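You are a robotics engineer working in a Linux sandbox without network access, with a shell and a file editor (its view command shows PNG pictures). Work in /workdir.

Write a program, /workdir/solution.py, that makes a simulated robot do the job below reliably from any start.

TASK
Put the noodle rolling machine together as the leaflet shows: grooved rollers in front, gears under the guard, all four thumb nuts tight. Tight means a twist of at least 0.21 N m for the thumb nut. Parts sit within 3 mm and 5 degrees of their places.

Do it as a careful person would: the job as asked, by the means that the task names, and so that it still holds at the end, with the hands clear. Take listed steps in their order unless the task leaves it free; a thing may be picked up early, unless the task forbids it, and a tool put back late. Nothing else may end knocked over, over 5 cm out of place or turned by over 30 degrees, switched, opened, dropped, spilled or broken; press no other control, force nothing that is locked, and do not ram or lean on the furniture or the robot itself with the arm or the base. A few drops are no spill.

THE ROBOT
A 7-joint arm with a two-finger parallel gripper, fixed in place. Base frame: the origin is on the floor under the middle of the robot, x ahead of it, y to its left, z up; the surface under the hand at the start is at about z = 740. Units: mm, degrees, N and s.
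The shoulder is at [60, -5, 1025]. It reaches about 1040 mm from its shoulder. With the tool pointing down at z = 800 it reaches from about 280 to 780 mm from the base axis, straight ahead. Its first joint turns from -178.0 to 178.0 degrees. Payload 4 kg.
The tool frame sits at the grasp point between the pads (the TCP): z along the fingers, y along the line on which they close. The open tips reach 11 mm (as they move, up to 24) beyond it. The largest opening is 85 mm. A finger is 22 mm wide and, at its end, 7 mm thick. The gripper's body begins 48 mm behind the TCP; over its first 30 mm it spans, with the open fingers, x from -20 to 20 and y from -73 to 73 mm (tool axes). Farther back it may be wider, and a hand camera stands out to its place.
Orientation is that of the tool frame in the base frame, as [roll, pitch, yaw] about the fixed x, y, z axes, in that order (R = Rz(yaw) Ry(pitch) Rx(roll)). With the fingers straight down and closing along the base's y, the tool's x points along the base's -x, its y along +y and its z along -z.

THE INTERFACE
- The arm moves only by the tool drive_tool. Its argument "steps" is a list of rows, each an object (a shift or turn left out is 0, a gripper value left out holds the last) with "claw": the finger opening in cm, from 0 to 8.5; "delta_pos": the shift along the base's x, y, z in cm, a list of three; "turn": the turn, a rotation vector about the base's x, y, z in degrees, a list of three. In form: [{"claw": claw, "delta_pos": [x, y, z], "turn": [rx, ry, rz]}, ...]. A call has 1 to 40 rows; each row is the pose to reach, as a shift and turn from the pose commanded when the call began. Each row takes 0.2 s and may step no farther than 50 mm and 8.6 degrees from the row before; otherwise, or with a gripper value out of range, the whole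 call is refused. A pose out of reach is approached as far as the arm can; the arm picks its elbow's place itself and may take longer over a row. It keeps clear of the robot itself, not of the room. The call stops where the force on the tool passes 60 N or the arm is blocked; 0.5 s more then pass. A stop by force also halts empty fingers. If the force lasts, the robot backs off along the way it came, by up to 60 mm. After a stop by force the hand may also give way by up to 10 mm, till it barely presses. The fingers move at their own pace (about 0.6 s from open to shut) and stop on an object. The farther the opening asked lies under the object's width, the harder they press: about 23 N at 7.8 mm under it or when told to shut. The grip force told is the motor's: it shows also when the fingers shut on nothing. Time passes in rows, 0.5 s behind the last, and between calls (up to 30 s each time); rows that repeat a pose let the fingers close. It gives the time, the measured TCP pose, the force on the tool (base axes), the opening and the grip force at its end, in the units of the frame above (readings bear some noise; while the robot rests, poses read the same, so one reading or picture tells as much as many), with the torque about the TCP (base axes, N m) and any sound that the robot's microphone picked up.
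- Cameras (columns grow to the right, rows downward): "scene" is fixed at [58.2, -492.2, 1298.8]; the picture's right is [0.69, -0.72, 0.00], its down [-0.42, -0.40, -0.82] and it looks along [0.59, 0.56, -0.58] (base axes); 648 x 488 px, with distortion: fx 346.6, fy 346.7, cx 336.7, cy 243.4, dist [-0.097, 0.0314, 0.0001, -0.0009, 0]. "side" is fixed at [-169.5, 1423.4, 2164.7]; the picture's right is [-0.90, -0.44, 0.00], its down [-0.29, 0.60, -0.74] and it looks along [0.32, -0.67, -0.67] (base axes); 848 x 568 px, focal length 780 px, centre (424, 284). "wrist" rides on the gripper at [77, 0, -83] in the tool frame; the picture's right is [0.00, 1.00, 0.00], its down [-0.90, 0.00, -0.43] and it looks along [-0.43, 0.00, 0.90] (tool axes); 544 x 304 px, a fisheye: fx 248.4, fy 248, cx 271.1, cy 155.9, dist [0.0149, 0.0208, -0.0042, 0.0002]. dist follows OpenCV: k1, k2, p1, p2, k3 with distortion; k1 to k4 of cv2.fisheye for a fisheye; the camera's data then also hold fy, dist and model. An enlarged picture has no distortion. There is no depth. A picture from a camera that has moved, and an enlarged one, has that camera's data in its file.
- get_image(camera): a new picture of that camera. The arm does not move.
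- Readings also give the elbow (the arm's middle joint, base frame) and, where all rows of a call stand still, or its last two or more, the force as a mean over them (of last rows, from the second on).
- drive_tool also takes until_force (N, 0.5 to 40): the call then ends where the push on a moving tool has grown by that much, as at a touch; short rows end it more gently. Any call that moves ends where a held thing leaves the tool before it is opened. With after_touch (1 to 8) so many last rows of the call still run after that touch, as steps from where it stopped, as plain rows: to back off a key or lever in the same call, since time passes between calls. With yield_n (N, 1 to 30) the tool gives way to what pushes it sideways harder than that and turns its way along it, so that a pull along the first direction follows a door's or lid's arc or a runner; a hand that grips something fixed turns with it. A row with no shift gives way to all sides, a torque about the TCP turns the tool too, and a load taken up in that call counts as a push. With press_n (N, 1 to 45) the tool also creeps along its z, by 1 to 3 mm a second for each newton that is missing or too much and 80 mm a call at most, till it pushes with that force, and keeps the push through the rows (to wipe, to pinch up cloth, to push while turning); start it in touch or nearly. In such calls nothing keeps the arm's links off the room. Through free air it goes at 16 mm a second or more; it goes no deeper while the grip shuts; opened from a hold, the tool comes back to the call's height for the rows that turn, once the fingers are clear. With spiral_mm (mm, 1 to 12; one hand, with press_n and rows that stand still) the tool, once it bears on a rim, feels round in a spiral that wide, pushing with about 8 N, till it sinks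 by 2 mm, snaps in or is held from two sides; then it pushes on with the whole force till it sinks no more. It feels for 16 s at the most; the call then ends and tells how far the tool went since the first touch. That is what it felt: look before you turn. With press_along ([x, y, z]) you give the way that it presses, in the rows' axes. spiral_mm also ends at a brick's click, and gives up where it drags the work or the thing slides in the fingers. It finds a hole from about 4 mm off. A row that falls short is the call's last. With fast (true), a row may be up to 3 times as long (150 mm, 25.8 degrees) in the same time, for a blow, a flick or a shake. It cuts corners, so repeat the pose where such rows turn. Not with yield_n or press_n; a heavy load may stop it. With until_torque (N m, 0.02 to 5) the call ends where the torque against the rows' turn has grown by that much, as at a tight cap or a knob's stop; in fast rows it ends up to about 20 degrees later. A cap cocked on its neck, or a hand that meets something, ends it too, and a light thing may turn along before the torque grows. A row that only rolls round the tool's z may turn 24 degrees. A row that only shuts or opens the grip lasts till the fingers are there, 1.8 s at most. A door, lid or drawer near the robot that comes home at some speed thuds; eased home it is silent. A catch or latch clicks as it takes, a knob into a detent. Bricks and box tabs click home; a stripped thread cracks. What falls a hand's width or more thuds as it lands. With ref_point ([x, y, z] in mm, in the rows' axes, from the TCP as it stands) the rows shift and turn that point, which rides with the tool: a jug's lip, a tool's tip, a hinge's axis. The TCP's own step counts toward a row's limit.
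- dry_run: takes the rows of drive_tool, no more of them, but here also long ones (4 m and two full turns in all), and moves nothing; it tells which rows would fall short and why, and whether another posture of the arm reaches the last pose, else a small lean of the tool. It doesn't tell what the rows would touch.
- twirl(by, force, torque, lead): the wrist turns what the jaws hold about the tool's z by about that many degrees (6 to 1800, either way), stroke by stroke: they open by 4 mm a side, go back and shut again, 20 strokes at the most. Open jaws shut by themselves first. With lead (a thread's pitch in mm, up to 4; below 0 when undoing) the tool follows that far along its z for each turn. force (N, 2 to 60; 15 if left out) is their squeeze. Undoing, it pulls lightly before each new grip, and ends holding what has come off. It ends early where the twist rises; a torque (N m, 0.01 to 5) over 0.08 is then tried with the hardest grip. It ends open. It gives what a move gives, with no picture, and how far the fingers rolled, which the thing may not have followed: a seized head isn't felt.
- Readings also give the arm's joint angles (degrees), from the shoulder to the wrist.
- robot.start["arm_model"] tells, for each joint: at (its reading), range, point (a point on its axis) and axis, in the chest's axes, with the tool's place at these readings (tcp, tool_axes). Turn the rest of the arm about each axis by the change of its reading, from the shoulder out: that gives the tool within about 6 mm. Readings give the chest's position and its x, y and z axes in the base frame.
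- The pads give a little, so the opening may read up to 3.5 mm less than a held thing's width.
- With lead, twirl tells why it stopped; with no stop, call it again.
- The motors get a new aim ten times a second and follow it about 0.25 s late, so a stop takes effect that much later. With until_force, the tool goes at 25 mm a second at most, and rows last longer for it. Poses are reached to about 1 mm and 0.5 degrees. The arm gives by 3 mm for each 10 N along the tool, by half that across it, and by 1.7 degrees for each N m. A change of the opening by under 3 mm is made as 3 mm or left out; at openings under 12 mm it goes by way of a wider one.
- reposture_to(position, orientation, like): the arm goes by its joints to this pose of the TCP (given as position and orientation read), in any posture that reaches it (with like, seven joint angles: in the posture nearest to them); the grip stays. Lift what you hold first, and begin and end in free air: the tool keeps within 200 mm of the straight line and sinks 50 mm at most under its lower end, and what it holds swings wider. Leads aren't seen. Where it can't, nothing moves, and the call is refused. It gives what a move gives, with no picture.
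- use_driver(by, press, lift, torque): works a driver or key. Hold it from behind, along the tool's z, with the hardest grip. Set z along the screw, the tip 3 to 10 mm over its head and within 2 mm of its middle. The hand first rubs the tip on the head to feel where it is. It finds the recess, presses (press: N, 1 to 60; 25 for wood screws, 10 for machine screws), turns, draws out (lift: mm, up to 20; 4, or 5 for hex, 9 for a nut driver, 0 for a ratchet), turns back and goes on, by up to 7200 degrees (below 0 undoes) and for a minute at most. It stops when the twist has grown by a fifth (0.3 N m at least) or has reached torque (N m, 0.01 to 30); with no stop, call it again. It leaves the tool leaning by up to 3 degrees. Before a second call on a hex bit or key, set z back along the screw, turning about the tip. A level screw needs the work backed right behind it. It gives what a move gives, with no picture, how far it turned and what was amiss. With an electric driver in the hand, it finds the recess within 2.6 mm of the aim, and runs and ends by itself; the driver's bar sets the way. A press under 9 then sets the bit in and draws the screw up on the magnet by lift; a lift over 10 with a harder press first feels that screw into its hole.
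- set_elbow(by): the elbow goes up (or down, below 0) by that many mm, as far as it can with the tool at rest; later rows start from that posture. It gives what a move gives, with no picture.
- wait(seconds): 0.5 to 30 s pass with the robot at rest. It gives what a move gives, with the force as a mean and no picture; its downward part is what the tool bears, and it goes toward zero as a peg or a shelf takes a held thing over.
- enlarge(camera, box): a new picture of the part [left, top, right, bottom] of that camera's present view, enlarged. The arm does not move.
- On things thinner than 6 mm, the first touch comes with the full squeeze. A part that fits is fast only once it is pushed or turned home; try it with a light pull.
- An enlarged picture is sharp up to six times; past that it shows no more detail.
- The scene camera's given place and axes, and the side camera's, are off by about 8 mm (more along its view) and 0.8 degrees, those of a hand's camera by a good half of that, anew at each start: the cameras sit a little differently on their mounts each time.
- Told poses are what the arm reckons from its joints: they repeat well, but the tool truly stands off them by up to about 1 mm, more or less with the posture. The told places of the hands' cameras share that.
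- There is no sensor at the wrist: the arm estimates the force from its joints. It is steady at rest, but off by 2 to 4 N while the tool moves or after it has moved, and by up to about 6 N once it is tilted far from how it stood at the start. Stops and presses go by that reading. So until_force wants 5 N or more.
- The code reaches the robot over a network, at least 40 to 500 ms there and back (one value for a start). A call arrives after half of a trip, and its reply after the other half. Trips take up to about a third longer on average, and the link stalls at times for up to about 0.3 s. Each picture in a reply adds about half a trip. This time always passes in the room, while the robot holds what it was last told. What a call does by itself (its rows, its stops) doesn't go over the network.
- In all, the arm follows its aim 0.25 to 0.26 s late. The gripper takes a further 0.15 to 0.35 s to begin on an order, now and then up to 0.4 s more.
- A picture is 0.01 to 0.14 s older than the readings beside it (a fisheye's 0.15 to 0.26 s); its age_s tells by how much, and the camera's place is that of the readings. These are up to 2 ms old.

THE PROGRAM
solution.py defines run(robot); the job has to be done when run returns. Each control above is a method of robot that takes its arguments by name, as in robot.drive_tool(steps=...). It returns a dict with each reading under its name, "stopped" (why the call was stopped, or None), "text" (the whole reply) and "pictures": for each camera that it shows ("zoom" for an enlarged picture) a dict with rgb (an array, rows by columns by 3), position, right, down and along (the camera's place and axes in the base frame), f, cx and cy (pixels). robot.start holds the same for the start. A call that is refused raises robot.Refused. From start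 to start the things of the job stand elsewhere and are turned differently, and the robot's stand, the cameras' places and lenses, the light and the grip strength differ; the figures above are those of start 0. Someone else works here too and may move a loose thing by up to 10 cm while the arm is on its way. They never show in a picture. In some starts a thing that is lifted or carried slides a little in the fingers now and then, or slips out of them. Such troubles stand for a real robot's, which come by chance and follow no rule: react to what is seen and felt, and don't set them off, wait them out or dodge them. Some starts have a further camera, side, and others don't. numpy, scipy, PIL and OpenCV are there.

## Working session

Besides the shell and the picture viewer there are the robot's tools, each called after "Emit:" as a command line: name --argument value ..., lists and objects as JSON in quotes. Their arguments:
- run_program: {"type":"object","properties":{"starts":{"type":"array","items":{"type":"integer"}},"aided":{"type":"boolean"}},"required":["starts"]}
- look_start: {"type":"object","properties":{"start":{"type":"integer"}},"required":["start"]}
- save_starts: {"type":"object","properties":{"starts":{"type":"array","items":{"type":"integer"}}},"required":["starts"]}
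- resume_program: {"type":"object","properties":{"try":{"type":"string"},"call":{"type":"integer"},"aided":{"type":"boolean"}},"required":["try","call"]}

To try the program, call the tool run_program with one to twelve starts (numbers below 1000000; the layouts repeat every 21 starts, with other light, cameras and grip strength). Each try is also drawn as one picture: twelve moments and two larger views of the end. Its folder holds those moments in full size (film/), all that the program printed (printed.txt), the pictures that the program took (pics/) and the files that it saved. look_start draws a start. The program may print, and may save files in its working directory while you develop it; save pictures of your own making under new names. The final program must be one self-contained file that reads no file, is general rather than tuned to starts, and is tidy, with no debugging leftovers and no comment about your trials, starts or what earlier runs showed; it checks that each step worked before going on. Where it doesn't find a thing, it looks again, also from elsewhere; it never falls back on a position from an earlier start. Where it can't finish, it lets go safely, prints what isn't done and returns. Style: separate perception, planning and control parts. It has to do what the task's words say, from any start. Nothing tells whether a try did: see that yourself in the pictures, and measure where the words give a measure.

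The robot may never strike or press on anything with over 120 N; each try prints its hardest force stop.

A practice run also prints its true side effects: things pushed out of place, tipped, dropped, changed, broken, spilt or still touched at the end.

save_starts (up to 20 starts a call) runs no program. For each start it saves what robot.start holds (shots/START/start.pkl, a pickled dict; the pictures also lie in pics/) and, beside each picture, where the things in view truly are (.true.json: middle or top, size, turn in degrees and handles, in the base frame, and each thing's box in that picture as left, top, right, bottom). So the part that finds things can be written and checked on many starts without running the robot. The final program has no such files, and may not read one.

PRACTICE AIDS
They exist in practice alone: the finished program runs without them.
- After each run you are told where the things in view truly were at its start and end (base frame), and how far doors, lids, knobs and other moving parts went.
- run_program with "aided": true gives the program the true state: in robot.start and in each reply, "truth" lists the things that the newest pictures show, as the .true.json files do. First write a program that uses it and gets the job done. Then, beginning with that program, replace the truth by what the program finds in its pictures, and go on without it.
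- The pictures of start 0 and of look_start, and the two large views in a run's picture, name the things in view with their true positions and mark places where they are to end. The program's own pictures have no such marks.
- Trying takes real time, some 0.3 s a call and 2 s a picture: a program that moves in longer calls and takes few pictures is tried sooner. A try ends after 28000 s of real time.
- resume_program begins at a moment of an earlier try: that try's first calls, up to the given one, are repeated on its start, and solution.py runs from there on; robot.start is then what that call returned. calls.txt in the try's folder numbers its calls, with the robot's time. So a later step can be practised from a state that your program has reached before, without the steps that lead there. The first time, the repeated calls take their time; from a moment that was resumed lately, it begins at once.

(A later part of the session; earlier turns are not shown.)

```bash
cd /workdir; cat src/h_job.py
```

```text
# ======================================================================================
# Control: the job
# ======================================================================================

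CALIBRATION_VIEWS = [(135, 45, 330), (100, 10, 260), (60, 45, 380), (20, 20, 300), (-20, 0, 380), (-60, 40, 280),
                     (-100, 15, 400), (-135, 45, 320)]
SURVEY_POINTS = [(-110, -450), (230, -450), (230, -150), (-110, -150), (-110, 150), (230, 150), (230, 450), (-110, 450)]
STROKE = 7.5 * 360 / KNURL_RIDGES  # ends between two ridges, so a nut that turned along looks different
MOVES_PER_SEAT = 16


class Job:
    """Looks, picks and places until the machine is together."""

    def __init__(self, robot):
        self.arm = Arm(robot)
        self.camera = HandCamera(self.arm)
        self.scene, self.seats = None, seats_of_leaflet()
        self.held, self.hold = None, None

    # ---- moving through free air ----

    def cloud(self):
        points = hand_cloud(self.arm.opening)
        return np.vstack([points, apply(self.hold, self.held.part.kind.shape.sketch)]) if self.held else points

    def surroundings(self):
        return self.scene.surroundings(*([self.held.part] if self.held else []))

    def check_grip(self):
        if self.held and (self.arm.opening < max(self.held.grasp.width - 6, 0.3) or self.arm.lost_hold):
            self.lose_part("slipped out of the fingers")

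    def lose_part(self, how):
        part, self.held = self.held.part, None
        self.scene.forget(part, apply(self.arm.tool @ self.hold, part.kind.shape.middle))
        raise Setback(f"the {part.kind.name} {how}")

    def must(self, arrived, what):
        self.check_grip()
        if not arrived:
            raise Setback(what)

    def cross(self, goal):
        risk = self.scene.drop_risk if self.held else lambda points: 3 * rise(points[:, 2], BENCH_HEIGHT + 150, BENCH_HEIGHT + 110)
        path = plan_path(self.arm.tool, self.arm.roll, goal, self.cloud(), self.surroundings(), risk)
        if path is None:
            raise Setback("no free path")
        self.must(self.arm.follow(path, 30.0 if self.held else 44.0), "stopped on the way")

    def go_home(self):
        self.cross(home_pose(self.arm.tool))
        if self.arm.drift > 15 and not self.arm.reposture():
            self.cross(home_pose(self.arm.tool, lean=65))  # the wrist can turn over only where it is nearly straight
            self.arm.reposture()
            self.cross(home_pose(self.arm.tool))

    def travel(self, goal):
        """Goes to a pose in free air, and raises the elbow, which drifts aside on the way."""
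        try:
            self.cross(goal)
        except Setback:
            if self.arm.reply["stopped"] or self.arm.lost_hold:
                raise
            self.go_home()
            self.cross(goal)
        if self.arm.drift > 15:
            self.arm.raise_elbow()
        if self.arm.drift > 60:
            self.go_home()
            self.cross(goal)

    def withdraw(self, direction, least=0.0):
        goal = way_out(self.arm.tool, direction, self.cloud(), self.surroundings(), least)
        self.must(self.arm.drive(paced(straight(self.arm.tool, goal), 20.0) + [goal]), "stopped while withdrawing")

    # ---- looking ----

    def view_from(self, point, radius, options):
        tool = best_viewpoint(self.camera.mount, point, options, self.cloud(), self.surroundings())
        if tool is None:
            return []
        self.travel(tool)
        return [self.camera.picture(point, radius)]

    def view_from_above(self, point, radius, distance, side=0, slant=0):
        side += bearing(point - SHOULDER)
        return self.view_from(point, radius, [
            (abs(tilted - slant) / 10 + abs(turned) / 40 + more / 50, distance + more, side + turned, tilted, 18)
            for tilted in range(-45, 41, 5) for turned in both_ways(30, 60) for more in (0, 100)])

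    def far_views(self):
        """Views from the cameras in the room, and then from the hand's, high over several sides."""
        yield from (fixed_view(picture) for name, picture in self.arm.robot.start["pictures"].items() if name != "wrist")
        for side in both_ways(45):
            stances = stances_through([stance_of(self.arm.tool, self.arm.roll), np.r_[480 * heading(side) + 110 * Z, 0, 0, 0]])
            self.arm.follow([self.arm.tool] + [pose_of(stance) for stance in stances])
            yield self.camera.picture(apply(self.arm.tool, 400 * Z), 450)

    def measure_base(self):
        for machine in map(find_base, self.far_views()):
            if machine is not None and self.calibrate_on(machine):
                return
        raise Impasse("the base is nowhere to be seen")

    def calibrate_on(self, machine):
        """Measures the base and the hand camera's place together, from close views; tells whether these show the base."""
        self.scene, middle, views = Scene(machine), apply(machine, (0, -10, 40)), []
        self.go_home()
        for side, slant, distance in CALIBRATION_VIEWS:
            side += bearing(middle - SHOULDER)
            views += self.view_from(middle, 165, [
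                (less / 20 + more / 60 + abs(turned) / 20, distance + more, side + turned, slant - less, 25)
                for less in (0, 10, 20, 30) for more in (0, 50, 100) for turned in both_ways(15)])
        self.camera.gain = bench_gain(views, self.scene.machine)
        for view in views:
            view.gain = self.camera.gain
        for spread in (10, 4):
            found = calibrate(views, self.scene.machine, spread)
            if found is None:
                return False
            self.scene.machine, correction = found
            self.camera.mount = self.camera.mount @ correction
            for view in views:
                view.pose = view.pose @ correction
        return True

    def survey(self, side=0, fallen=False):
        """Looks over the whole bench, and gives the parts that are newly found."""
        views = []
        for x, y in SURVEY_POINTS:
            views += self.view_from_above(apply(self.scene.bench, (x, y, 0)), 275, 540, side)
        if self.scene.leaflet is None:
            self.scene.chart(views)
        self.scene.prune(views)
        found = self.scene.find_flat(views, (self.scene.bench, *self.scene.limits), fallen)
        dump('survey', views, self.scene.bodies())  # DEV
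        note('survey: missing', [(k.name, self.scene.missing(k)) for k in PARTS if self.scene.missing(k)])  # DEV
        return found

    def review(self, point):
        """Looks round a point of the bench from two sides."""
        area = self.scene.area_round(point, 170)
        views = [view for side in (-60, 60) for view in self.view_from_above(place_of(area[0]), 200, 380, side, 15)]
        self.scene.prune(views)
        dump('review', views, self.scene.bodies())  # DEV
        self.examine(self.scene.find_flat(views, area, fallen=True))
        self.examine(self.scene.find_perched(views, area))
        note('  review', point, 'missing', [(k.name, self.scene.missing(k)) for k in PARTS if self.scene.missing(k)])  # DEV

    def examine(self, parts):
        """Looks closely, from all sides, at those of some newly found parts that aren't beyond doubt."""
        for part in parts:
            if part.perched or part.merit < 0.82:
                radius = part.kind.shape.radius
                views = [view for side, slant in ((-85, 25), (0, 10), (85, 25), (0, -25))
                         for view in self.view_from_above(part.middle, radius + 30, 170 + 1.5 * radius, side, slant)]
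                dump('examine', views, self.scene.bodies())  # DEV
                if views:
                    self.scene.reconsider(part, views)

    def look_for(self, kind):
        """Searches for a part round the place where one was lost, and everywhere if there is no other."""
        point = self.scene.last_seen.get(kind)
        if point is not None:
            for side in range(0, 360, 90):
                if not self.scene.loose(kind):
                    self.review(point + 200 * heading(side))
        for side, fallen in ((0, False), (60, True)):
            if not self.scene.loose(kind):
                self.examine(self.survey(side, fallen))
        if not self.scene.loose(kind):
            raise Impasse(f"a {kind.name} is nowhere to be seen")

    def observe(self, part):
        """Measures a loose part anew from where the hand is."""
        kind, others = part.kind, self.scene.bodies(part)
        view = self.camera.picture(part.middle, kind.shape.radius + 12)
        if view.shows(skin_in_sight(kind.shape, part.pose, view.eye, 40)[0], others).mean() < 0.3:
            return
        turns = twins(kind.shape)[:2 if kind is GUARD and kind.rank(part.pose) == 0 else 1]
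        guesses = [dataclasses.replace(part, pose=part.pose @ spin) for spin in turns]
        merit, seen = max(((refit(guess, [view], others), guess) for guess in guesses), key=lambda item: item[0])
        note('  see', part.kind.name, '%.2f' % merit, untwist(inverse(part.pose) @ seen.pose))  # DEV
        dump('see', [view], [seen.body], others)  # DEV
        if merit < 0.5:
            self.scene.misses.append(part.pose)
            self.scene.forget(part, part.middle)
            raise Setback(f"the {kind.name} isn't where it was")
        if kind is NUT:
            seen.pose = seen.pose @ turn(Z, -untwist(inverse(part.pose) @ seen.pose)[5])
        turned, part.pose = gap(part.pose, seen.pose)[1], seen.pose
        if turned > 15:
            raise Setback(f"the {kind.name} lies otherwise than it seemed")

    def measure_hold(self):
        """Measures how the held part sits in the fingers, where it may have slid."""
        shape, tool = self.held.part.kind.shape, self.arm.tool
        view = self.camera.picture(apply(tool @ self.hold, shape.middle), shape.radius + 10)
        pose, merit = fit_in_hand(self.held.part.kind, tool @ self.hold, view, tool)
        note('  hold %.2f' % merit, untwist(inverse(tool) @ pose @ inverse(self.hold)), 'width', self.arm.opening, 'F', self.arm.force)  # DEV
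        dump('hold', [view], [(shape, pose)])  # DEV
        self.check_grip()
        if merit > 0.5:
            self.hold = inverse(tool) @ pose
        return merit > 0.5

    def machine_near(self, seat):
        """The machine's frame as the hand camera shows it round a seat."""
        scene, target = self.scene, place_of(self.scene.machine @ seat.pose)
        hidden_by = [(self.held.part.kind.shape, self.arm.tool @ self.hold)]
        hidden_by += [part.body for part in scene.loose() if part is not self.held.part]
        if seat.guide is None:
            view = self.camera.picture((target + place_of(scene.machine)) / 2 + 20 * Z, 150)
            machine = scene.local_correction(view, target, hidden_by) @ scene.machine
            dump('machine', [view], [(s, machine @ inverse(scene.machine) @ p) for s, p in scene.assembly()])  # DEV
        else:
            guide = seat.guide.part
            view = self.camera.picture(target + 15 * Z, 70)
            pivot = shift(*target) @ turn(Z, bearing(scene.machine[:3, 0]))
            spread = (0.7, 2.0 if guide.kind is DRIVE else 0.7, 0.3, 0.03, 0.03, 0.2)
            pose = fine_fit([guide.body], [view], pivot, spread, hidden_by + scene.assembly(guide),
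                            reaches=(8, 6, 4, 3, 2.5)) @ guide.pose
            dump('machine', [view], [(guide.kind.shape, pose)])  # DEV
            machine = pose @ inverse(seat.guide.nominal(scene.machine, pose))
        note('  machine', untwist(inverse(scene.machine @ shift(*place_of(seat.pose))) @ machine @ shift(*place_of(seat.pose))))  # DEV
        return machine

    def seen_seated(self, seat, without=None, least=0.45):
        """The pose of the part that is in a seat, as seen from here or else from two more sides; None if none is."""
        shape, others = seat.kind.shape, self.scene.bodies(without)
        middle = apply(self.scene.machine @ seat.pose, shape.middle)
        for side in (None, -60, 60):
            views = ([self.camera.picture(middle, shape.radius + 25)] if side is None else
                     self.view_from_above(middle, shape.radius + 25, 150 + 1.5 * shape.radius, side, 25))
            pose, merit = fit_in_seat(seat, self.scene.machine, views, others) if views else (None, 0)
            if merit > least:
                return pose
        return None

    # ---- handling ----

    def pick(self, move):
        arm, part, grasp = self.arm, move.part, move.grasp
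        arm.set_opening(move.opening)
        tool = grasp.on(part.pose)
        self.travel(way_out(tool, -tool[:3, 2], self.cloud(), self.surroundings(), 80))
        self.observe(part)
        tool = grasp.on(part.pose)
        reached = arm.line(tool @ shift(z=-45), 20.0) and arm.slide(place_of(tool) - place_of(arm.tool), 5.0, until_force=8)
        note('  at grasp', untwist(inverse(tool) @ arm.tool), arm.reply['stopped'])  # DEV
        if reached:
            arm.set_opening(0)
            note('  closed', arm.opening, arm.reply['gripper_force'], untwist(inverse(tool) @ arm.tool), arm.force)  # DEV
        excess, askew = arm.opening - grasp.width, 0.6 * abs(grasp.skew)
        if not reached or not -min(5, grasp.width - 0.3) < excess < 2 + askew:
            arm.set_opening(move.opening)
            self.withdraw(-tool[:3, 2], 80)
            self.scene.forget(part, part.middle)
            raise Setback(f"the grasp on the {part.kind.name} failed")
        if grasp.skew:
            jammed = dataclasses.replace(grasp, skew=grasp.skew * rise(excess, 0, askew))
            part.pose = tool @ inverse(jammed.on(part.pose)) @ part.pose
        miss = place_of(inverse(arm.tool) @ tool) * [1, 0, 1]
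        self.held, self.hold = move, shift(*miss) @ inverse(tool) @ part.pose
        self.withdraw(way_up(part, tool, arm.opening, self.scene.obstacles(part)), 20)

    def release(self, opening):
        self.held.part.pose, self.held = self.arm.tool @ self.hold, None
        self.arm.set_opening(opening)

    def push_along(self, way, goal, beyond, speed, force):
        """Slides along a way to so far beyond a pose, or till it is blocked; gives what is left to that pose."""
        def left():
            return (place_of(goal) - place_of(self.arm.tool)) @ way

        if left() + beyond > 0.3:
            self.arm.slide((left() + beyond) * way, speed, until_force=force)
        note('    push left %.1f' % left(), 'off', (inverse(goal) @ self.arm.tool)[:3, 3], 'F', self.arm.force, self.arm.reply['stopped'])  # DEV
        self.check_grip()
        return left()

    def set_down(self, goal):
        arm = self.arm
        self.travel(way_out(goal @ inverse(self.hold), Z, self.cloud(), self.surroundings(), 30))
        self.measure_hold()
        tool = goal @ inverse(self.hold)
        if arm.line(moved(tool, 10 * Z), 15.0, until_force=8):
            self.push_along(-Z, tool, 3.0, 1.5, 6)
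        self.check_grip()
        part = self.held.part
        part.perched &= goal is part.pose
        self.release(arm.opening + 14)
        part.pose = goal if part.perched else settled(part.kind, goal, self.scene.bench)
        self.withdraw(-arm.tool[:3, 2], 80)
        self.observe(part)

    def enter(self, move):
        """Brings the held part into its seat as far as the hand takes it; gives the tool's pose for that."""
        arm, seat = self.arm, move.seat
        way = self.scene.machine[:3, :3] @ seat.way
        before = moved(move.goal @ inverse(self.hold), -(seat.travel + 10) * way)
        self.travel(way_out(before, Z, self.cloud(), self.surroundings()))
        self.must(self.measure_hold(), f"the {seat.name} isn't seen well in the fingers")
        goal = self.machine_near(seat) @ inverse(self.scene.machine) @ move.goal
        tool = goal @ inverse(self.hold)
        if abs(way[2]) < 0.5:
            self.must(arm.line(moved(tool, -(seat.travel + 10) * way), 15.0), "stopped before the seat")
        arm.aim(moved(tool, -(seat.travel + 3) * way), place_of(self.hold))
        note('  aimed', untwist(inverse(moved(goal, -(seat.travel + 3) * way)) @ arm.tool @ self.hold))  # DEV
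        axis = self.scene.machine[:3, 1]
        for nudge in ((0, 0, 8), (0, 1.2, 8), (1.2, 0.5, 8), (-1.2, 0.5, 8)):
            if seat.kind is GUARD:  # its foot is too far from the fingers to be felt in
                arm.aim(moved(tool, self.scene.machine[:3, :3] @ nudge), place_of(self.hold))
            left = self.push_along(way, tool, seat.press, 1.5, 7)
            if left < (7 if seat.kind in ROLLERS else 2.5):
                return tool
            if seat.kind is not GUARD:
                arm.feel_in(way)
                note('    felt', [l for l in arm.reply['text'].splitlines() if 'went' in l or 'stopped' in l])  # DEV
            if seat.kind in ROLLERS:  # the slots don't hold it along its axis
                arm.slide((place_of(tool) - place_of(arm.tool)) @ axis * axis, 1.5, until_force=7)
        arm.slide((place_of(tool) - place_of(arm.tool)) @ way * way - (seat.travel + 10) * way, 6.0)
        self.must(False, f"the {seat.name} doesn't go in")

    def tighten(self, nut):
        """Screws a thumb nut down to a pose, until the hardest grip slips on it twice without turning it."""
        arm, angles, lead = self.arm, [], STROKE / 360 * THREAD_PITCH
        start = pose_of(np.r_[place_of(nut) + (4.5 + tip_reach(29)) * Z - SHOULDER, 0, 0, STROKE / 2])
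        if lean_of(arm.tool) > 3 or gap(arm.tool, start)[0] > 25:
            self.withdraw(-arm.tool[:3, 2], 40)
            arm.set_opening(40)
            self.travel(moved(start, 40 * Z))
        else:
            arm.spin(stance_of(arm.tool, arm.roll)[5] - STROKE / 2, 40)
        for stroke in range(24):
            if stroke == 0 or max(gap(arm.tool, start)) > 1.2:
                arm.line(start, 12.0)
            turned = arm.spin(STROKE, 0, lead)
            note('    stroke', stroke, apply(inverse(self.scene.machine), place_of(arm.tool)), 'w', arm.opening, 'F', arm.force, arm.reply['torque'], arm.reply['stopped'], arm.reply['joint angles'])  # DEV
            if not turned or abs(arm.opening - 28.5) > 3:
                arm.set_opening(40)
                return False
            arm.spin(-STROKE, 40, -lead)
            if stroke >= 10:
                angles.append(knurl_angle(self.camera.picture(apply(nut, NUT.shape.middle), 22), nut))
                note('    knurl %.1f' % angles[-1])  # DEV
            if len(angles) >= 3 and np.abs(wrap(np.diff(angles[-3:]) * KNURL_RIDGES)).max() < 4 * KNURL_RIDGES:
                return True
        return False

    def come_down(self, place, closing, opening):
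        """Lowers the upright tool to a place, its fingers closing along a line; gives that pose."""
        tool = min((frame(place, np.cross(s * closing, -Z), s * closing, -Z) for s in SIGNS), key=lambda pose: Posture(pose).strain())
        self.arm.set_opening(opening)
        self.travel(way_out(tool, Z, hand_cloud(opening), self.surroundings(), 40))
        self.arm.aim(moved(tool, 10 * Z), np.zeros(3))
        self.arm.slide(-10 * Z, 3.0, until_force=8)
        return tool

    def slide_home(self, part, goal):
        """Pinches the wheel or a roller at its very top, where the fingers clear the machine, and slides it along its axis."""
        arm, axis = self.arm, self.scene.machine[:3, 1]
        closing, width, height = (axis, 16, 36.5) if part.kind is WHEEL else (np.cross(axis, Z), 32, -2)
        rest = (place_of(goal) - place_of(part.pose)) @ axis
        tool = self.come_down(place_of(part.pose) + (height + tip_reach(width)) * Z, closing, width + 9)
        arm.set_opening(0)
        note('  home', arm.opening, rest, untwist(inverse(tool) @ arm.tool), arm.force)  # DEV
        for _ in range(2):
            self.push_along(np.sign(rest) * axis, moved(tool, rest * axis), 0.3, 1.5, 7)
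        arm.set_opening(width + 5)
        self.withdraw(Z, 60)

    def square_table(self, goal):
        """Pushes on the feed table's rear edge with both fingers, which turns it square on its post."""
        back, left = self.scene.machine[:3, :2].T
        tool = self.come_down(place_of(goal) + (26 + 11 + 10) * back + (41 + tip_reach(76)) * Z, left, 76)
        self.push_along(-back, moved(tool, -10 * back), 0.8, 1.5, 6)
        self.arm.slide(8 * back, 4.0)
        self.withdraw(Z, 80)

    def install(self, move):
        arm, seat, part, machine = self.arm, move.seat, move.part, self.scene.machine
        tool = self.enter(move)
        if seat.kind is GUARD:
            tool = moved(tool, -3.3 * machine[:3, 1])  # snug against the rail
            arm.aim(tool, place_of(self.hold))
            self.push_along(-Z, tool, 2.7, 1.0, 5)
        self.release(move.grasp.width + {FEED_TABLE: 5, GUARD: 6}.get(seat.kind, 8))
        nominal = machine @ seat.nominal(machine, part.pose)
        if seat.kind is NUT:
            return self.fasten(seat, part)
        if seat.kind is WHEEL:
            self.withdraw(-arm.tool[:3, 2], 30)
            self.slide_home(part, nominal)
            part.pose = nominal
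        else:
            part.pose = nominal
            self.withdraw(-arm.tool[:3, 2], 60)
        self.confirm(seat, part)

    def fasten(self, seat, nut):
        """Makes tight a nut that sits on its stud."""
        nut.pose = shift(*nut.pose[:2, 3], (self.scene.machine @ seat.pose)[2, 3])
        tight = any(self.tighten(nut.pose) for _ in range(2))
        self.withdraw(Z, 60)
        if not tight:
            self.scene.forget(nut, nut.middle)
            raise Setback(f"the {seat.name} doesn't get tight")
        self.confirm(seat, nut)

    def confirm(self, seat, part):
        """Checks that a part is in its seat, and sets right what is only out along its axis or turned on its post."""
        for tries_left in (2, 1, 0):
            pose = self.seen_seated(seat, part)
            if pose is None:
                self.scene.forget(part, part.middle)
                raise Setback(f"the {seat.name} isn't seen in its place")
            part.pose, nominal = pose, self.scene.machine @ seat.nominal(self.scene.machine, pose)
            distance, angle = gap(nominal, pose)
            if tries_left and seat.kind in (WHEEL, *ROLLERS) and abs((inverse(nominal) @ pose)[0, 3]) > 1.6:
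                self.slide_home(part, nominal)
            elif tries_left and seat.kind is FEED_TABLE and angle > 2:
                self.square_table(nominal)
            else:
                break
        if distance > 3 or (angle > 5 and seat.kind is not NUT):
            raise Setback(f"the {seat.name} is out of its place")
        seat.part, part.fitted = part, True

    # ---- the job as a whole ----

    def recover(self, seat):
        """Looks for what was lost: in the seat, if it was lost over that, and round about."""
        scene = self.scene
        while scene.unreviewed and any(map(scene.missing, PARTS)):
            point = scene.unreviewed.pop()
            over_seat = np.linalg.norm((point - place_of(scene.machine @ seat.pose))[:2]) < 40
            pose = self.seen_seated(seat, least=0.7) if over_seat and scene.missing(seat.kind) and seat.kind is not NUT else None
            if pose is not None:
                scene.parts.append(Thing(seat.kind, pose))
                return self.confirm(seat, scene.parts[-1])
            self.review(point)
        scene.unreviewed = []
        for nut in scene.loose(NUT) if seat.kind is NUT else []:
            offset = inverse(scene.machine @ seat.pose) @ nut.pose
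            if np.linalg.norm(offset[:2, 3]) < 4 and offset[2, 3] < 9.5 and offset[2, 2] > 0.9:
                return self.fasten(seat, nut)

    def advance(self, seat):
        """Carries out one move toward filling a seat."""
        if self.held is None:
            self.recover(seat)
            if seat.part is not None:
                return
            self.look_for(seat.kind)
            move = plan_rescue(self.scene, self.seats) or plan_move(self.scene, seat, self.seats)
            if move is None:
                raise Impasse(f"no way is found to fetch the {seat.name}")
            note(seat.name, '<-', move.part.kind.name, move.part.middle, 'seat' if move.seat else 'bench', 'w', move.grasp.width, move.opening, 'lean %.0f' % lean_of(move.part.pose @ move.grasp.tool), 'skew', move.grasp.skew, 't', self.arm.reply['time_s'])  # DEV
            self.pick(move)
        move = self.held
        move.attempts += 1
        if move.attempts > 2:
            self.set_down(move.part.pose)
        elif move.seat:
            self.install(move)
        else:
            self.set_down(move.goal)

    def fill(self, seat):
        for _ in range(MOVES_PER_SEAT):
            try:
                self.advance(seat)
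            except Setback as setback:
                print(f"Trying again: {setback}.")
                note('SETBACK', setback)  # DEV
                self.get_clear()
            if seat.part is not None:
                return
        raise Impasse(f"the {seat.name} couldn't be fitted")

    def get_clear(self):
        """Takes the hand out of a tight place."""
        with contextlib.suppress(Setback):
            self.withdraw(Z if self.held else -self.arm.tool[:3, 2], 20)

    def finish(self):
        """Puts back what the hand still holds, or else lowers it where it is, and takes the hand away."""
        arm = self.arm
        with contextlib.suppress(Setback, arm.robot.Refused):
            if self.held:
                self.set_down(self.held.part.pose)
        with contextlib.suppress(Setback, arm.robot.Refused):
            if self.held:
                arm.slide((BENCH_HEIGHT - arm.tool[2, 3]) * Z, 5.0, until_force=6)
                self.release(arm.opening + 14)
            if self.scene:
                self.get_clear()
                self.cross(home_pose(arm.tool))


def run(robot):
    job = Job(robot)
    try:
        job.measure_base()
        job.survey()
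        for seat in job.seats:
            job.fill(seat)
    except (Impasse, Setback, robot.Refused) as reason:
        print(f"Stopped: {reason}.")
    job.finish()
    left = [seat.name for seat in job.seats if seat.part is None]
    print("Not fitted: " + ", ".join(left) + "." if left else "The machine is together.")
```

```bash
cd /workdir; cat src/a_geometry.py src/b_shapes.py
```

```text
"""Assembles the noodle rolling machine as its leaflet shows.

The file has five parts: geometry, the shapes of the things, perception, planning and control.
Lengths are in mm, angles in degrees, poses are 4 x 4 matrices in the robot's base frame.
"""
import contextlib
import dataclasses
import functools
import itertools
import math
from dataclasses import dataclass

import cv2
import numpy as np
from scipy.optimize import least_squares
from scipy.spatial.transform import Rotation

# ======================================================================================
# Geometry
# ======================================================================================

X, Y, Z = np.eye(3)


def unit(v):
    v = np.asarray(v, float)
    return v / np.maximum(np.linalg.norm(v, axis=-1, keepdims=True), 1e-12)


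def shift(x=0.0, y=0.0, z=0.0):
    pose = np.eye(4)
    pose[:3, 3] = x, y, z
    return pose


def turn(axis, degrees):
    pose = np.eye(4)
    pose[:3, :3] = Rotation.from_rotvec(np.asarray(axis, float) * degrees, degrees=True).as_matrix()
    return pose


def frame(origin, x, y, z):
    pose = shift(*origin)
    pose[:3, :3] = np.column_stack([x, y, z])
    return pose


def inverse(pose):
    back = np.eye(4)
    back[:3, :3], back[:3, 3] = pose[:3, :3].T, -pose[:3, 3] @ pose[:3, :3]
    return back


def apply(pose, points):
    return np.asarray(points, float) @ pose[:3, :3].T + pose[:3, 3]


def place_of(pose):
    return pose[:3, 3].copy()


def moved(pose, by):
    return shift(*by) @ pose


def twist(six):
    """The pose for a shift (mm) and a rotation vector (degrees)."""
    return shift(*six[:3]) @ turn(six[3:], 1.0)


def untwist(pose):
    return np.r_[pose[:3, 3], Rotation.from_matrix(pose[:3, :3]).as_rotvec(degrees=True)]


def gap(a, b):
    """Distance and angle between two poses."""
    six = untwist(inverse(a) @ b)
    return np.linalg.norm(six[:3]), np.linalg.norm(six[3:])


def bearing(v):
    return np.degrees(np.arctan2(v[1], v[0]))


def heading(degrees):
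    return turn(Z, degrees)[:3, 0]


def wrap(degrees):
    return (degrees + 180.0) % 360.0 - 180.0


def angle_between(a, b):
    return np.degrees(np.arccos(np.clip(unit(a) @ unit(b), -1.0, 1.0)))


def spaced(low, high, step):
    """Middles of equal pieces of a range, each about a step long."""
    count = max(1, int((high - low) / step + 0.63))
    return low + (np.arange(count) + 0.5) * (high - low) / count


def spanning(low, high, step):
    """Values from one end of a range to the other, a step apart at most."""
    return np.linspace(low, high, int(np.ceil(abs(high - low) / step)) + 1)


def edge_rows(points, tangent, first, second, rounding, side=0.0):
    """Edge samples: core point, tangent, both face normals, rounding, and side for a rod's flank."""
    columns = [np.broadcast_to(c, points.shape) for c in (points, tangent, first, second)]
    return np.hstack(columns + [np.tile([rounding, side], (len(points), 1))])


class Box:
    """A block between the given ranges, with rounded edges."""

    def __init__(self, x, y, z, rounding=0.0, colour=None, drawn=True):
        limits = np.sort(np.array([x, y, z], float), axis=1)
        self.middle, self.half = limits.mean(1), (limits[:, 1] - limits[:, 0]) / 2
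        self.rounding, self.colour, self.drawn = rounding, colour, drawn
        normals = np.vstack([np.eye(3), -np.eye(3)])
        self.planes = np.column_stack([normals, normals @ self.middle + np.tile(self.half, 2)])

    def edges(self, step):
        rows, axes, core = [], np.eye(3), self.half - self.rounding
        for k, s, t in itertools.product(range(3), (-1, 1), (-1, 1)):
            i, j = (k + 1) % 3, (k + 2) % 3
            run = spaced(-core[k], core[k], step)[:, None] * axes[k]
            points = self.middle + run + s * core[i] * axes[i] + t * core[j] * axes[j]
            rows.append(edge_rows(points, axes[k], s * axes[i], t * axes[j], self.rounding))
        return np.vstack(rows)

    def skin(self, step):
        rows = []
        for k, s in itertools.product(range(3), (-1, 1)):
            runs = [[s * h] if i == k else spaced(-h, h, step) for i, h in enumerate(self.half)]
            points = self.middle + np.array(list(itertools.product(*runs)))
            rows.append(np.hstack([points, np.tile(s * np.eye(3)[k], (len(points), 1))]))
        return np.vstack(rows)

    def wire(self, step):
        runs = ([spanning(-h, h, step) if i == k else (-h, h) for i, h in enumerate(self.half)] for k in range(3))
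        return self.middle + np.unique([point for run in runs for point in itertools.product(*run)], axis=0)


class Rod:
    """A cylinder along axis 0, 1 or 2 through a point, over a range of that axis."""

    def __init__(self, axis, through, span, radius, rounding=0.0, colour=None, drawn=True):
        self.axis, self.u, self.v = np.roll(np.eye(3), -axis, axis=0)
        self.foot = np.asarray(through, float) * (1 - self.axis)
        self.span, self.radius, self.rounding = sorted(span), radius, rounding
        self.colour, self.drawn = colour, drawn
        normals = np.vstack([self.spokes(12), self.axis, -self.axis])
        reach = np.r_[np.full(12, 0.97 * radius), self.span[1], -self.span[0]]
        self.planes = np.column_stack([normals, normals @ self.foot + reach])

    def spokes(self, count):
        angles = np.arange(count)[:, None] * 2 * np.pi / count
        return np.cos(angles) * self.u + np.sin(angles) * self.v

    def rim(self, level, radius, facing, outward, step):
        spokes = self.spokes(max(12, int(2 * np.pi * self.radius / step / 4 + 0.37) * 4))
        points = self.foot + level * self.axis + radius * spokes
        return edge_rows(points, np.cross(self.axis, spokes), facing * self.axis, outward * spokes, self.rounding)

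    def edges(self, step):
        r, (low, high) = self.rounding, self.span
        core = self.foot + spaced(low + r, high - r, step)[:, None] * self.axis
        flanks = [edge_rows(core, self.axis, 0, 0, self.radius, side) for side in (-1, 1)]
        return np.vstack(flanks + [self.rim(low + r, self.radius - r, -1, 1, step),
                                   self.rim(high - r, self.radius - r, 1, 1, step)])

    def skin(self, step):
        spokes = self.spokes(max(8, int(2 * np.pi * self.radius / step)))
        rows = [np.hstack([self.foot + level * self.axis + self.radius * spokes, spokes])
                for level in spaced(*self.span, step)]
        for (level, facing), radius in itertools.product(zip(self.span, (-1, 1)), spaced(0, self.radius, step)):
            spokes = self.spokes(max(3, int(2 * np.pi * radius / step)))
            points = self.foot + level * self.axis + radius * spokes
            rows.append(np.hstack([points, np.tile(facing * self.axis, (len(points), 1))]))
        return np.vstack(rows)

    def wire(self, step):
        ring = self.foot + self.radius * self.spokes(max(2, int(np.pi * self.radius / step / 2)) * 4)
        return np.vstack([ring + level * self.axis for level in spanning(*self.span, 1.5 * step)])


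def bore(axis, mouth, facing, radius, step=1.5):
    """Edge samples of the mouth of a round hole."""
    return Rod(axis, mouth, (0, 1), radius).rim(mouth[axis], radius, facing, -1, step)


class Shape:
    """A rigid thing made of boxes and rods, with samples of its edges and of its skin."""

    def __init__(self, solids, marks=(), step=3.0, colour=None):
        self.solids, self.colour = solids, colour
        self.planes = np.stack([s.planes[np.arange(14) % len(s.planes)] for s in solids])
        edges, skin, self.colours = list(marks), [], []
        owners = [-1] * sum(len(rows) for rows in marks)
        for index, solid in enumerate(solids):
            others = np.arange(len(solids)) != index
            rows = solid.skin(2 * step)
            rows = rows[self.distance(rows[:, :3], others) > 0.05]
            skin.append(rows)
            self.colours += [solid.colour or colour] * len(rows)
            if solid.drawn:
                rows = solid.edges(step)
                corner = rows[:, :3] + rows[:, 12:13] * (rows[:, 6:9] + rows[:, 9:12])
                edges.append(rows[(self.distance(corner, others) > 0.3) | (rows[:, 13] != 0)])
                owners += [index] * len(edges[-1])
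        self.owners = np.array(owners)
        self.edges = np.vstack(edges) if edges else np.zeros((0, 14))
        self.skin, self.colours = np.vstack(skin), np.array(self.colours)
        self.wire, self.sketch = (np.vstack([solid.wire(k * step) for solid in solids]) for k in (2, 8))
        self.low, self.high = self.wire.min(0), self.wire.max(0)
        self.middle, self.radius = (self.low + self.high) / 2, np.linalg.norm(self.high - self.low) / 2

    def distance(self, points, which=slice(None)):
        """How far points lie outside the shape (at least); negative inside."""
        planes = self.planes[which]
        return (planes[..., :3] @ points.T - planes[..., 3:]).max(1).min(0, initial=np.inf)

    def nearest(self, points, enough):
        """The least distance of the points, up to what is enough."""
        near = ((points > self.low - enough) & (points < self.high + enough)).all(1)
        return self.distance(points[near]).min(initial=enough)

    def hides(self, eye, points, margin, owners=-1):
        """Which points the shape, grown by a margin, hides from the eye; a point's own solid doesn't count."""
        normals, reach = self.planes[..., :3], self.planes[..., 3:] + margin
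        inside = reach - normals @ points.T
        rate = normals @ (eye - points).T
        cut = inside / np.where(np.abs(rate) < 1e-9, 1e-9, rate)
        enter = np.where(rate <= -1e-9, cut, 0.0).max(1, initial=0.0)
        leave = np.where(rate > -1e-9, cut, 1.0).min(1, initial=1.0)
        return ((enter < leave) & (np.arange(len(self.planes))[:, None] != owners)).any(0)

    def outline(self, eye):
        """Edge points that the eye sees, their tangents, which are silhouettes, and their rows."""
        core, tangent, first, second = (self.edges[:, k:k + 3] for k in (0, 3, 6, 9))
        rounding, side = self.edges[:, 12], self.edges[:, 13]
        sight = eye - core
        sees_first, sees_second = (sight * first).sum(1) > rounding, (sight * second).sum(1) > rounding
        across, outward = unit(np.cross(tangent, sight)), unit(first + second)
        across *= np.where(side != 0, side, np.sign((across * outward).sum(1)))[:, None]
        crease = sees_first & sees_second
        points = core + rounding[:, None] * np.where(crease[:, None], outward, across)
        rows = np.flatnonzero(sees_first | sees_second | (side != 0))
        rows = rows[~self.hides(eye, points[rows] + 0.3 * unit(sight[rows]), -0.1, self.owners[rows])]
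        return points[rows], tangent[rows], ~crease[rows], rows


def clearance(shape, pose, others, enough):
    """The room between a posed shape and the other (shape, pose) pairs, up to what is enough."""
    for other, there in others:
        between = inverse(there) @ pose
        middle = apply(between, shape.middle)
        if np.linalg.norm(middle - np.clip(middle, other.low, other.high)) < shape.radius + enough:
            enough = other.nearest(apply(between, shape.wire), enough)
            enough = shape.nearest(apply(inverse(between), other.wire), enough)
    return enough


# ======================================================================================
# The shapes of the things, and their places in the machine
# ======================================================================================
# The machine's frame lies on the base plate between the studs: x to the back, y to the left.

BENCH_HEIGHT = 740.0
PLATE = 14.0
STUD_X, STUD_Y, STUD_TOP = 66.0, 79.0, 122.5
POST_X, POST_TOP = 78.0, 27.5
SLOT_X, FRAME_TOP, BAR_TOP = 30.0, 94.0, 106.0
LOWER_AXLE, UPPER_AXLE = 33.0, 65.0
SHAFT_SHOULDER, SHAFT_END = 97.0, 127.0
NUT_TOP, KNURL_RIDGES, THREAD_PITCH = 14.7, 14, 1.25
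SIGNS = (-1, 1)


def base_shape():
    solids = [Box((-87.3, 97.4), (-131.6, 107.8), (-PLATE, 0), 1.5),
              Box((POST_X - 6.7, POST_X + 6.7), (-6.7, 6.7), (0, POST_TOP), 1.0, "steel"),
              Box((-60.5, 60.5), (-130, -126.5), (0, 6), drawn=False)]
    for s in SIGNS:
        solids.append(Box((s * 57.2, s * 60.5), (-126.5, -96.7), (0, 6), drawn=False))
        solids += [Rod(2, (s * STUD_X, t * STUD_Y, 0), (0, STUD_TOP), 3.9, 1.0, "steel") for t in SIGNS]
    for screw, ear in ((120, (107.8, 130)), (-144.1, (-154, -131.6))):
        solids += [Box((-71.9, -48.1), ear, (-PLATE, -9.5), 0.5),
                   Rod(2, (-60, screw, 0), (-9.5, -7), 4.3, 0.5, "steel")]
    return Shape(solids, colour="red")


def frame_shape():
    wall = (-9, 9)
    solids = [Box((-15, 15), (-78, 78), (0, 7)), Box(wall, (-78, 78), (7, 27))]
    solids += [Box(wall, tooth, (27, FRAME_TOP)) for tooth in ((-78, -36.8), (-23.2, 23.2), (36.8, 78))]
    return Shape(solids, [bore(2, (0, s * STUD_X, FRAME_TOP), 1, 4.7) for s in SIGNS], colour="pale")


def bar_shape():
    return Shape([Box((-8.9, 8.9), (-78, 78), (0, 12))],
                 [bore(2, (0, s * STUD_X, 12), 1, 4.9) for s in SIGNS], 2.0, "red")


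def block_shape():
    flanges = [Box((s * 9.7, s * 12.4), (-11, 11), (0, 22), 0.9) for s in SIGNS]
    return Shape(flanges + [Box((-9.7, 9.7), (-5.8, 5.8), (0, 21.9), 0.3)], (), 1.2, "brass")


def nut_shape():
    return Shape([Rod(2, (0, 0, 0), (4.8, NUT_TOP), 14.8, 0.9), Rod(2, (0, 0, 0), (0, 4.8), 9, 0.5)],
                 [bore(2, (0, 0, NUT_TOP), 1, 5.0, 0.8), bore(2, (0, 0, 0), -1, 5.0, 0.8)], 1.5, "dark")


def roller_shape(colour, driven=False):
    spans = [((-63, 63), 16, colour), ((-SHAFT_SHOULDER, -63), 6, "steel"), ((63, 95.8), 6, "steel"),
             ((95.8, 105), 16.7, "dark")] + driven * [((-SHAFT_END, -SHAFT_SHOULDER), 4.9, "steel")]
    return Shape([Rod(0, (0, 0, 0), span, radius, 0.5, paint) for span, radius, paint in spans], (), 2.5)


def guard_shape():
    solids = [Box((0.4, 4.3), (-56, 56), (0, 92), 0.8), Box((4.3, 14), (-56, 56), (0, 3.9), 0.8),
              Box((-14.5, 0.4), (-56, 56), (88, 92), 0.8)]
    return Shape(solids + [Box((-14.5, 0.4), (s * 52, s * 56), (0, 88), 0.8) for s in SIGNS], colour="green")


def feed_table_shape():
    solids = [Box((-60.2, 60.2), (-26.1, 26.1), (45.2, 50), 0.8), Box((-30.2, 30.2), (-15.3, 15.3), (0, 45.2), 0.8, "dark")]
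    return Shape(solids + [Box((s * 57.5, s * 60.1), (-26.4, 26.4), (50, 62), 0.5) for s in SIGNS], (), 2.5, "grey")


def wheel_shape():
    solids = [Rod(0, (0, 0, 0), (-8, 8), 41.9, 0.7), Rod(0, (0, 0, 0), (-13, 13), 11.9, 0.7),
              Rod(0, (0, 0, 25.8), (-36.5, -8), 6.8, 2.0, "dark")]
    marks = [bore(0, (s * x, 0, 0), s, radius, step) for s in SIGNS for x, radius, step in ((13, 5.3, 1.5), (8, 34.1, 3.0))]
    return Shape(solids, marks, 2.0, "red")


def rack_shape():
    solids = [Box((s * 74, s * 84), (-124, 124), (0, 18)) for s in SIGNS]
    solids += [Box((-74, 74), (s * 114, s * 122), (0, 8)) for s in SIGNS]
    for s, t, y in itertools.product(SIGNS, SIGNS, (-93, -31, 31, 93)):
        solids.append(Box((s * 74, s * 84), (y + t * 7.5, y + t * 12.5), (18, 30), drawn=False))
    return Shape(solids, step=4.0, colour="pale")


def wheel_stand_shape():
    walls = [Box((s * 9.5, s * 13.5), (-28, 28), (4, 20)) for s in SIGNS]
    return Shape([Box((-27, 27), (-35, 35), (0, 4))] + walls, step=2.0, colour="pale")


def leaflet_shape():
    """The board, upright in its own frame, and the room that its prop takes behind it."""
    return Shape([Box((0, 3), (-210, 210), (0, 297), colour="pale"),
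                  Box((3, 170), (-134, 134), (20, 295), colour="steel", drawn=False)], step=8.0)


def tip_reach(opening):
    """How far the finger tips stand beyond the TCP at an opening."""
    return np.sqrt(57.5 ** 2 - (opening / 2 - 5.7) ** 2) - 33.2


@functools.lru_cache(maxsize=None)
def hand_shape(opening):
    """The gripper's fingers and palm in the tool frame."""
    pad, tip = opening / 2, tip_reach(opening)
    solids = [Box((-20, 20), (-42, 42), (-85, -56), drawn=False),
              Rod(2, (0, 0, 0), (-140, -78), 38.5, drawn=False)]
    knuckle = np.array([58 + 0.05 * opening, -63 - 0.28 * opening])
    for s in SIGNS:
        steps = [(11, 0, 7.3, 37.5, 0), (8, 7, 14, 38, 5), (8, 7, 18, 40, 18), (10, 5, 24, 45, 30),
                 (15, 1, 31, 57, 39)]
        solids += [Box((-wide, wide), (s * (pad + inner), s * (pad + outer)), (tip - far, tip - near), drawn=False)
                   for wide, inner, outer, far, near in steps]
        for part in (0.35, 0.7, 1.0):
            y, z = (1 - part) * np.array([pad + 25, tip - 51]) + part * knuckle
            inner = (1 - part) * pad + part * 8
            solids.append(Box((-20, 20), (s * inner, s * (y + 6)), (z - 12, z + 5), drawn=False))
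    return Shape(solids, step=4.0)


def wrist_shape():
    """What rides behind the gripper: the wrist, the camera and the other attachments."""
    boxes = [((62, 104), (-16, 16), (-118, -76)), ((30, 80), (-10, 10), (-135, -100)),
             ((30, 82), (-47, 47), (-190, -140)), ((-60, -35), (-16, 16), (-138, -90))]
    return Shape([Rod(2, (0, 0, 0), (-355, -140), 48, drawn=False)] + [Box(*box, drawn=False) for box in boxes], step=7.0)


@functools.lru_cache(maxsize=None)
def block_of_room(x, y, z):
    return Shape([Box(x, y, z, drawn=False)], step=200.0)


BASE, WRIST = base_shape(), wrist_shape()
BENCH = block_of_room((-1500, 1500), (-1500, 1500), (-100, 0))
ROBOT_STAND = (block_of_room((-200, 130), (-75, 75), (0, 1110)), np.eye(4))
WALL = block_of_room((0, 500), (-1500, 1500), (-100, 1500))


def resting(shape, tilt=np.eye(4), lift=0.0):
    """The pose of a tilted shape that rests on the bench, its middle over the origin."""
    middle = apply(tilt, shape.middle)
    return shift(-middle[0], -middle[1], lift - apply(tilt, shape.wire)[:, 2].min()) @ tilt


@dataclass(eq=False)
class Kind:
    """A sort of thing: how it looks, how it may lie, and how well that fixes its pose.

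    The rests are lists of resting poses, from the usual ones to those that are hardest to set right.
    """
    name: str
    count: int
    shape: Shape
    colour: str
    period: float
    rests: list
    play: tuple = (3, 3, 0.1, 0.05, 0.05, 4)
    telltale: Shape = None

    @property
    def leaning(self):
        """The rests, and poses tilted from them as when the thing leans on something."""
        tilts = [np.eye(4)] + [turn(axis, 25) for axis in (X, -X, Y, -Y)]
        return [resting(self.shape, tilt @ rest) for rests in self.rests for rest in rests[::1 + len(rests) // 4] for tilt in tilts]

    def rank(self, pose):
        """Which of the lists of rests a pose is nearest to."""
        return int(np.argmin([min(angle_between(pose[2, :3], rest[2, :3]) for rest in rests) for rests in self.rests]))


def kind_of(name, count, shape, colour, period, *falls, **more):
    rests = [[resting(shape, tilt) for tilt in tilts] for tilts in ([np.eye(4)], *falls)]
    return Kind(name, count, shape, colour, period, rests, **more)


def roller_kind(name, count, colour, driven=False):
    shape = roller_shape(colour, driven)
    spigot = Shape([Rod(0, (0, 0, 0), (-SHAFT_END, -SHAFT_SHOULDER - 5), 4.9, 0.5)], step=1.0) if driven else None
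    return Kind(name, count, shape, colour, 360, [[resting(shape, lift=7.3)], [resting(shape)]],
                (3, 3, 0.15, 0.01, 0.1, 2), spigot)


def wheel_kind():
    shape = wheel_shape()
    rests = [[resting(shape, turn(X, roll)) for roll in range(0, 360, 30)],
             [resting(shape, turn(Y, 79) @ turn(X, roll)) for roll in range(0, 360, 45)], [resting(shape, turn(Y, -66))]]
    return Kind("hand wheel", 1, shape, "red", 360, rests, (3, 3, 1.2, 12, 2, 6))


FRAME = kind_of("side frame", 2, frame_shape(), "pale", 180, [turn(Y, 93.7), turn(Y, -93.7)])
BAR = kind_of("clamp bar", 2, bar_shape(), "red", 180, [turn(Y, 90)])
BLOCK = kind_of("bearing block", 4, block_shape(), "brass", 180, [turn(X, 90)], [turn(Y, 90)], play=(2, 2, 0.1, 0.05, 0.05, 6))
NUT = kind_of("thumb nut", 4, nut_shape(), "dark", 360, [turn(X, 90)], [turn(X, 180)], play=(2, 2, 0.1, 0.05, 0.05, 6))
GUARD = kind_of("gear guard", 1, guard_shape(), "green", 360, [turn(Y, 96.3)], [turn(Y, -90)])
FEED_TABLE = kind_of("feed table", 1, feed_table_shape(), "grey", 180, [turn(X, 76.5), turn(X, -76.5)], [turn(X, 180)])
GROOVED, SMOOTH = roller_kind("grooved roller", 2, "brass"), roller_kind("smooth roller", 1, "grey")
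DRIVE, WHEEL = roller_kind("drive roller", 1, "grey", True), wheel_kind()
RACK = kind_of("roller rack", 1, rack_shape(), "pale", 180)
STAND = kind_of("wheel stand", 1, wheel_stand_shape(), "pale", 180)
LEAFLET, ROLLERS = leaflet_shape(), (GROOVED, SMOOTH, DRIVE)
PARTS = [GUARD, WHEEL, BAR, FRAME, GROOVED, DRIVE, SMOOTH, FEED_TABLE, BLOCK, NUT]


@dataclass(eq=False)
class Thing:
    """A thing that was seen, and how well it matched. A perched one doesn't lie flat on the bench."""
    kind: Kind
    pose: np.ndarray
    fitted: bool = False
    perched: bool = False
    merit: float = 1.0

    @property
    def play(self):
        """How far its pose may be off, in a level frame."""
        return np.maximum(self.kind.play, (0, 0, 5, 7, 7, 0) if self.perched else 0)

    @property
    def body(self):
        return self.kind.shape, self.pose

    @property
    def middle(self):
        return apply(self.pose, self.kind.shape.middle)
```

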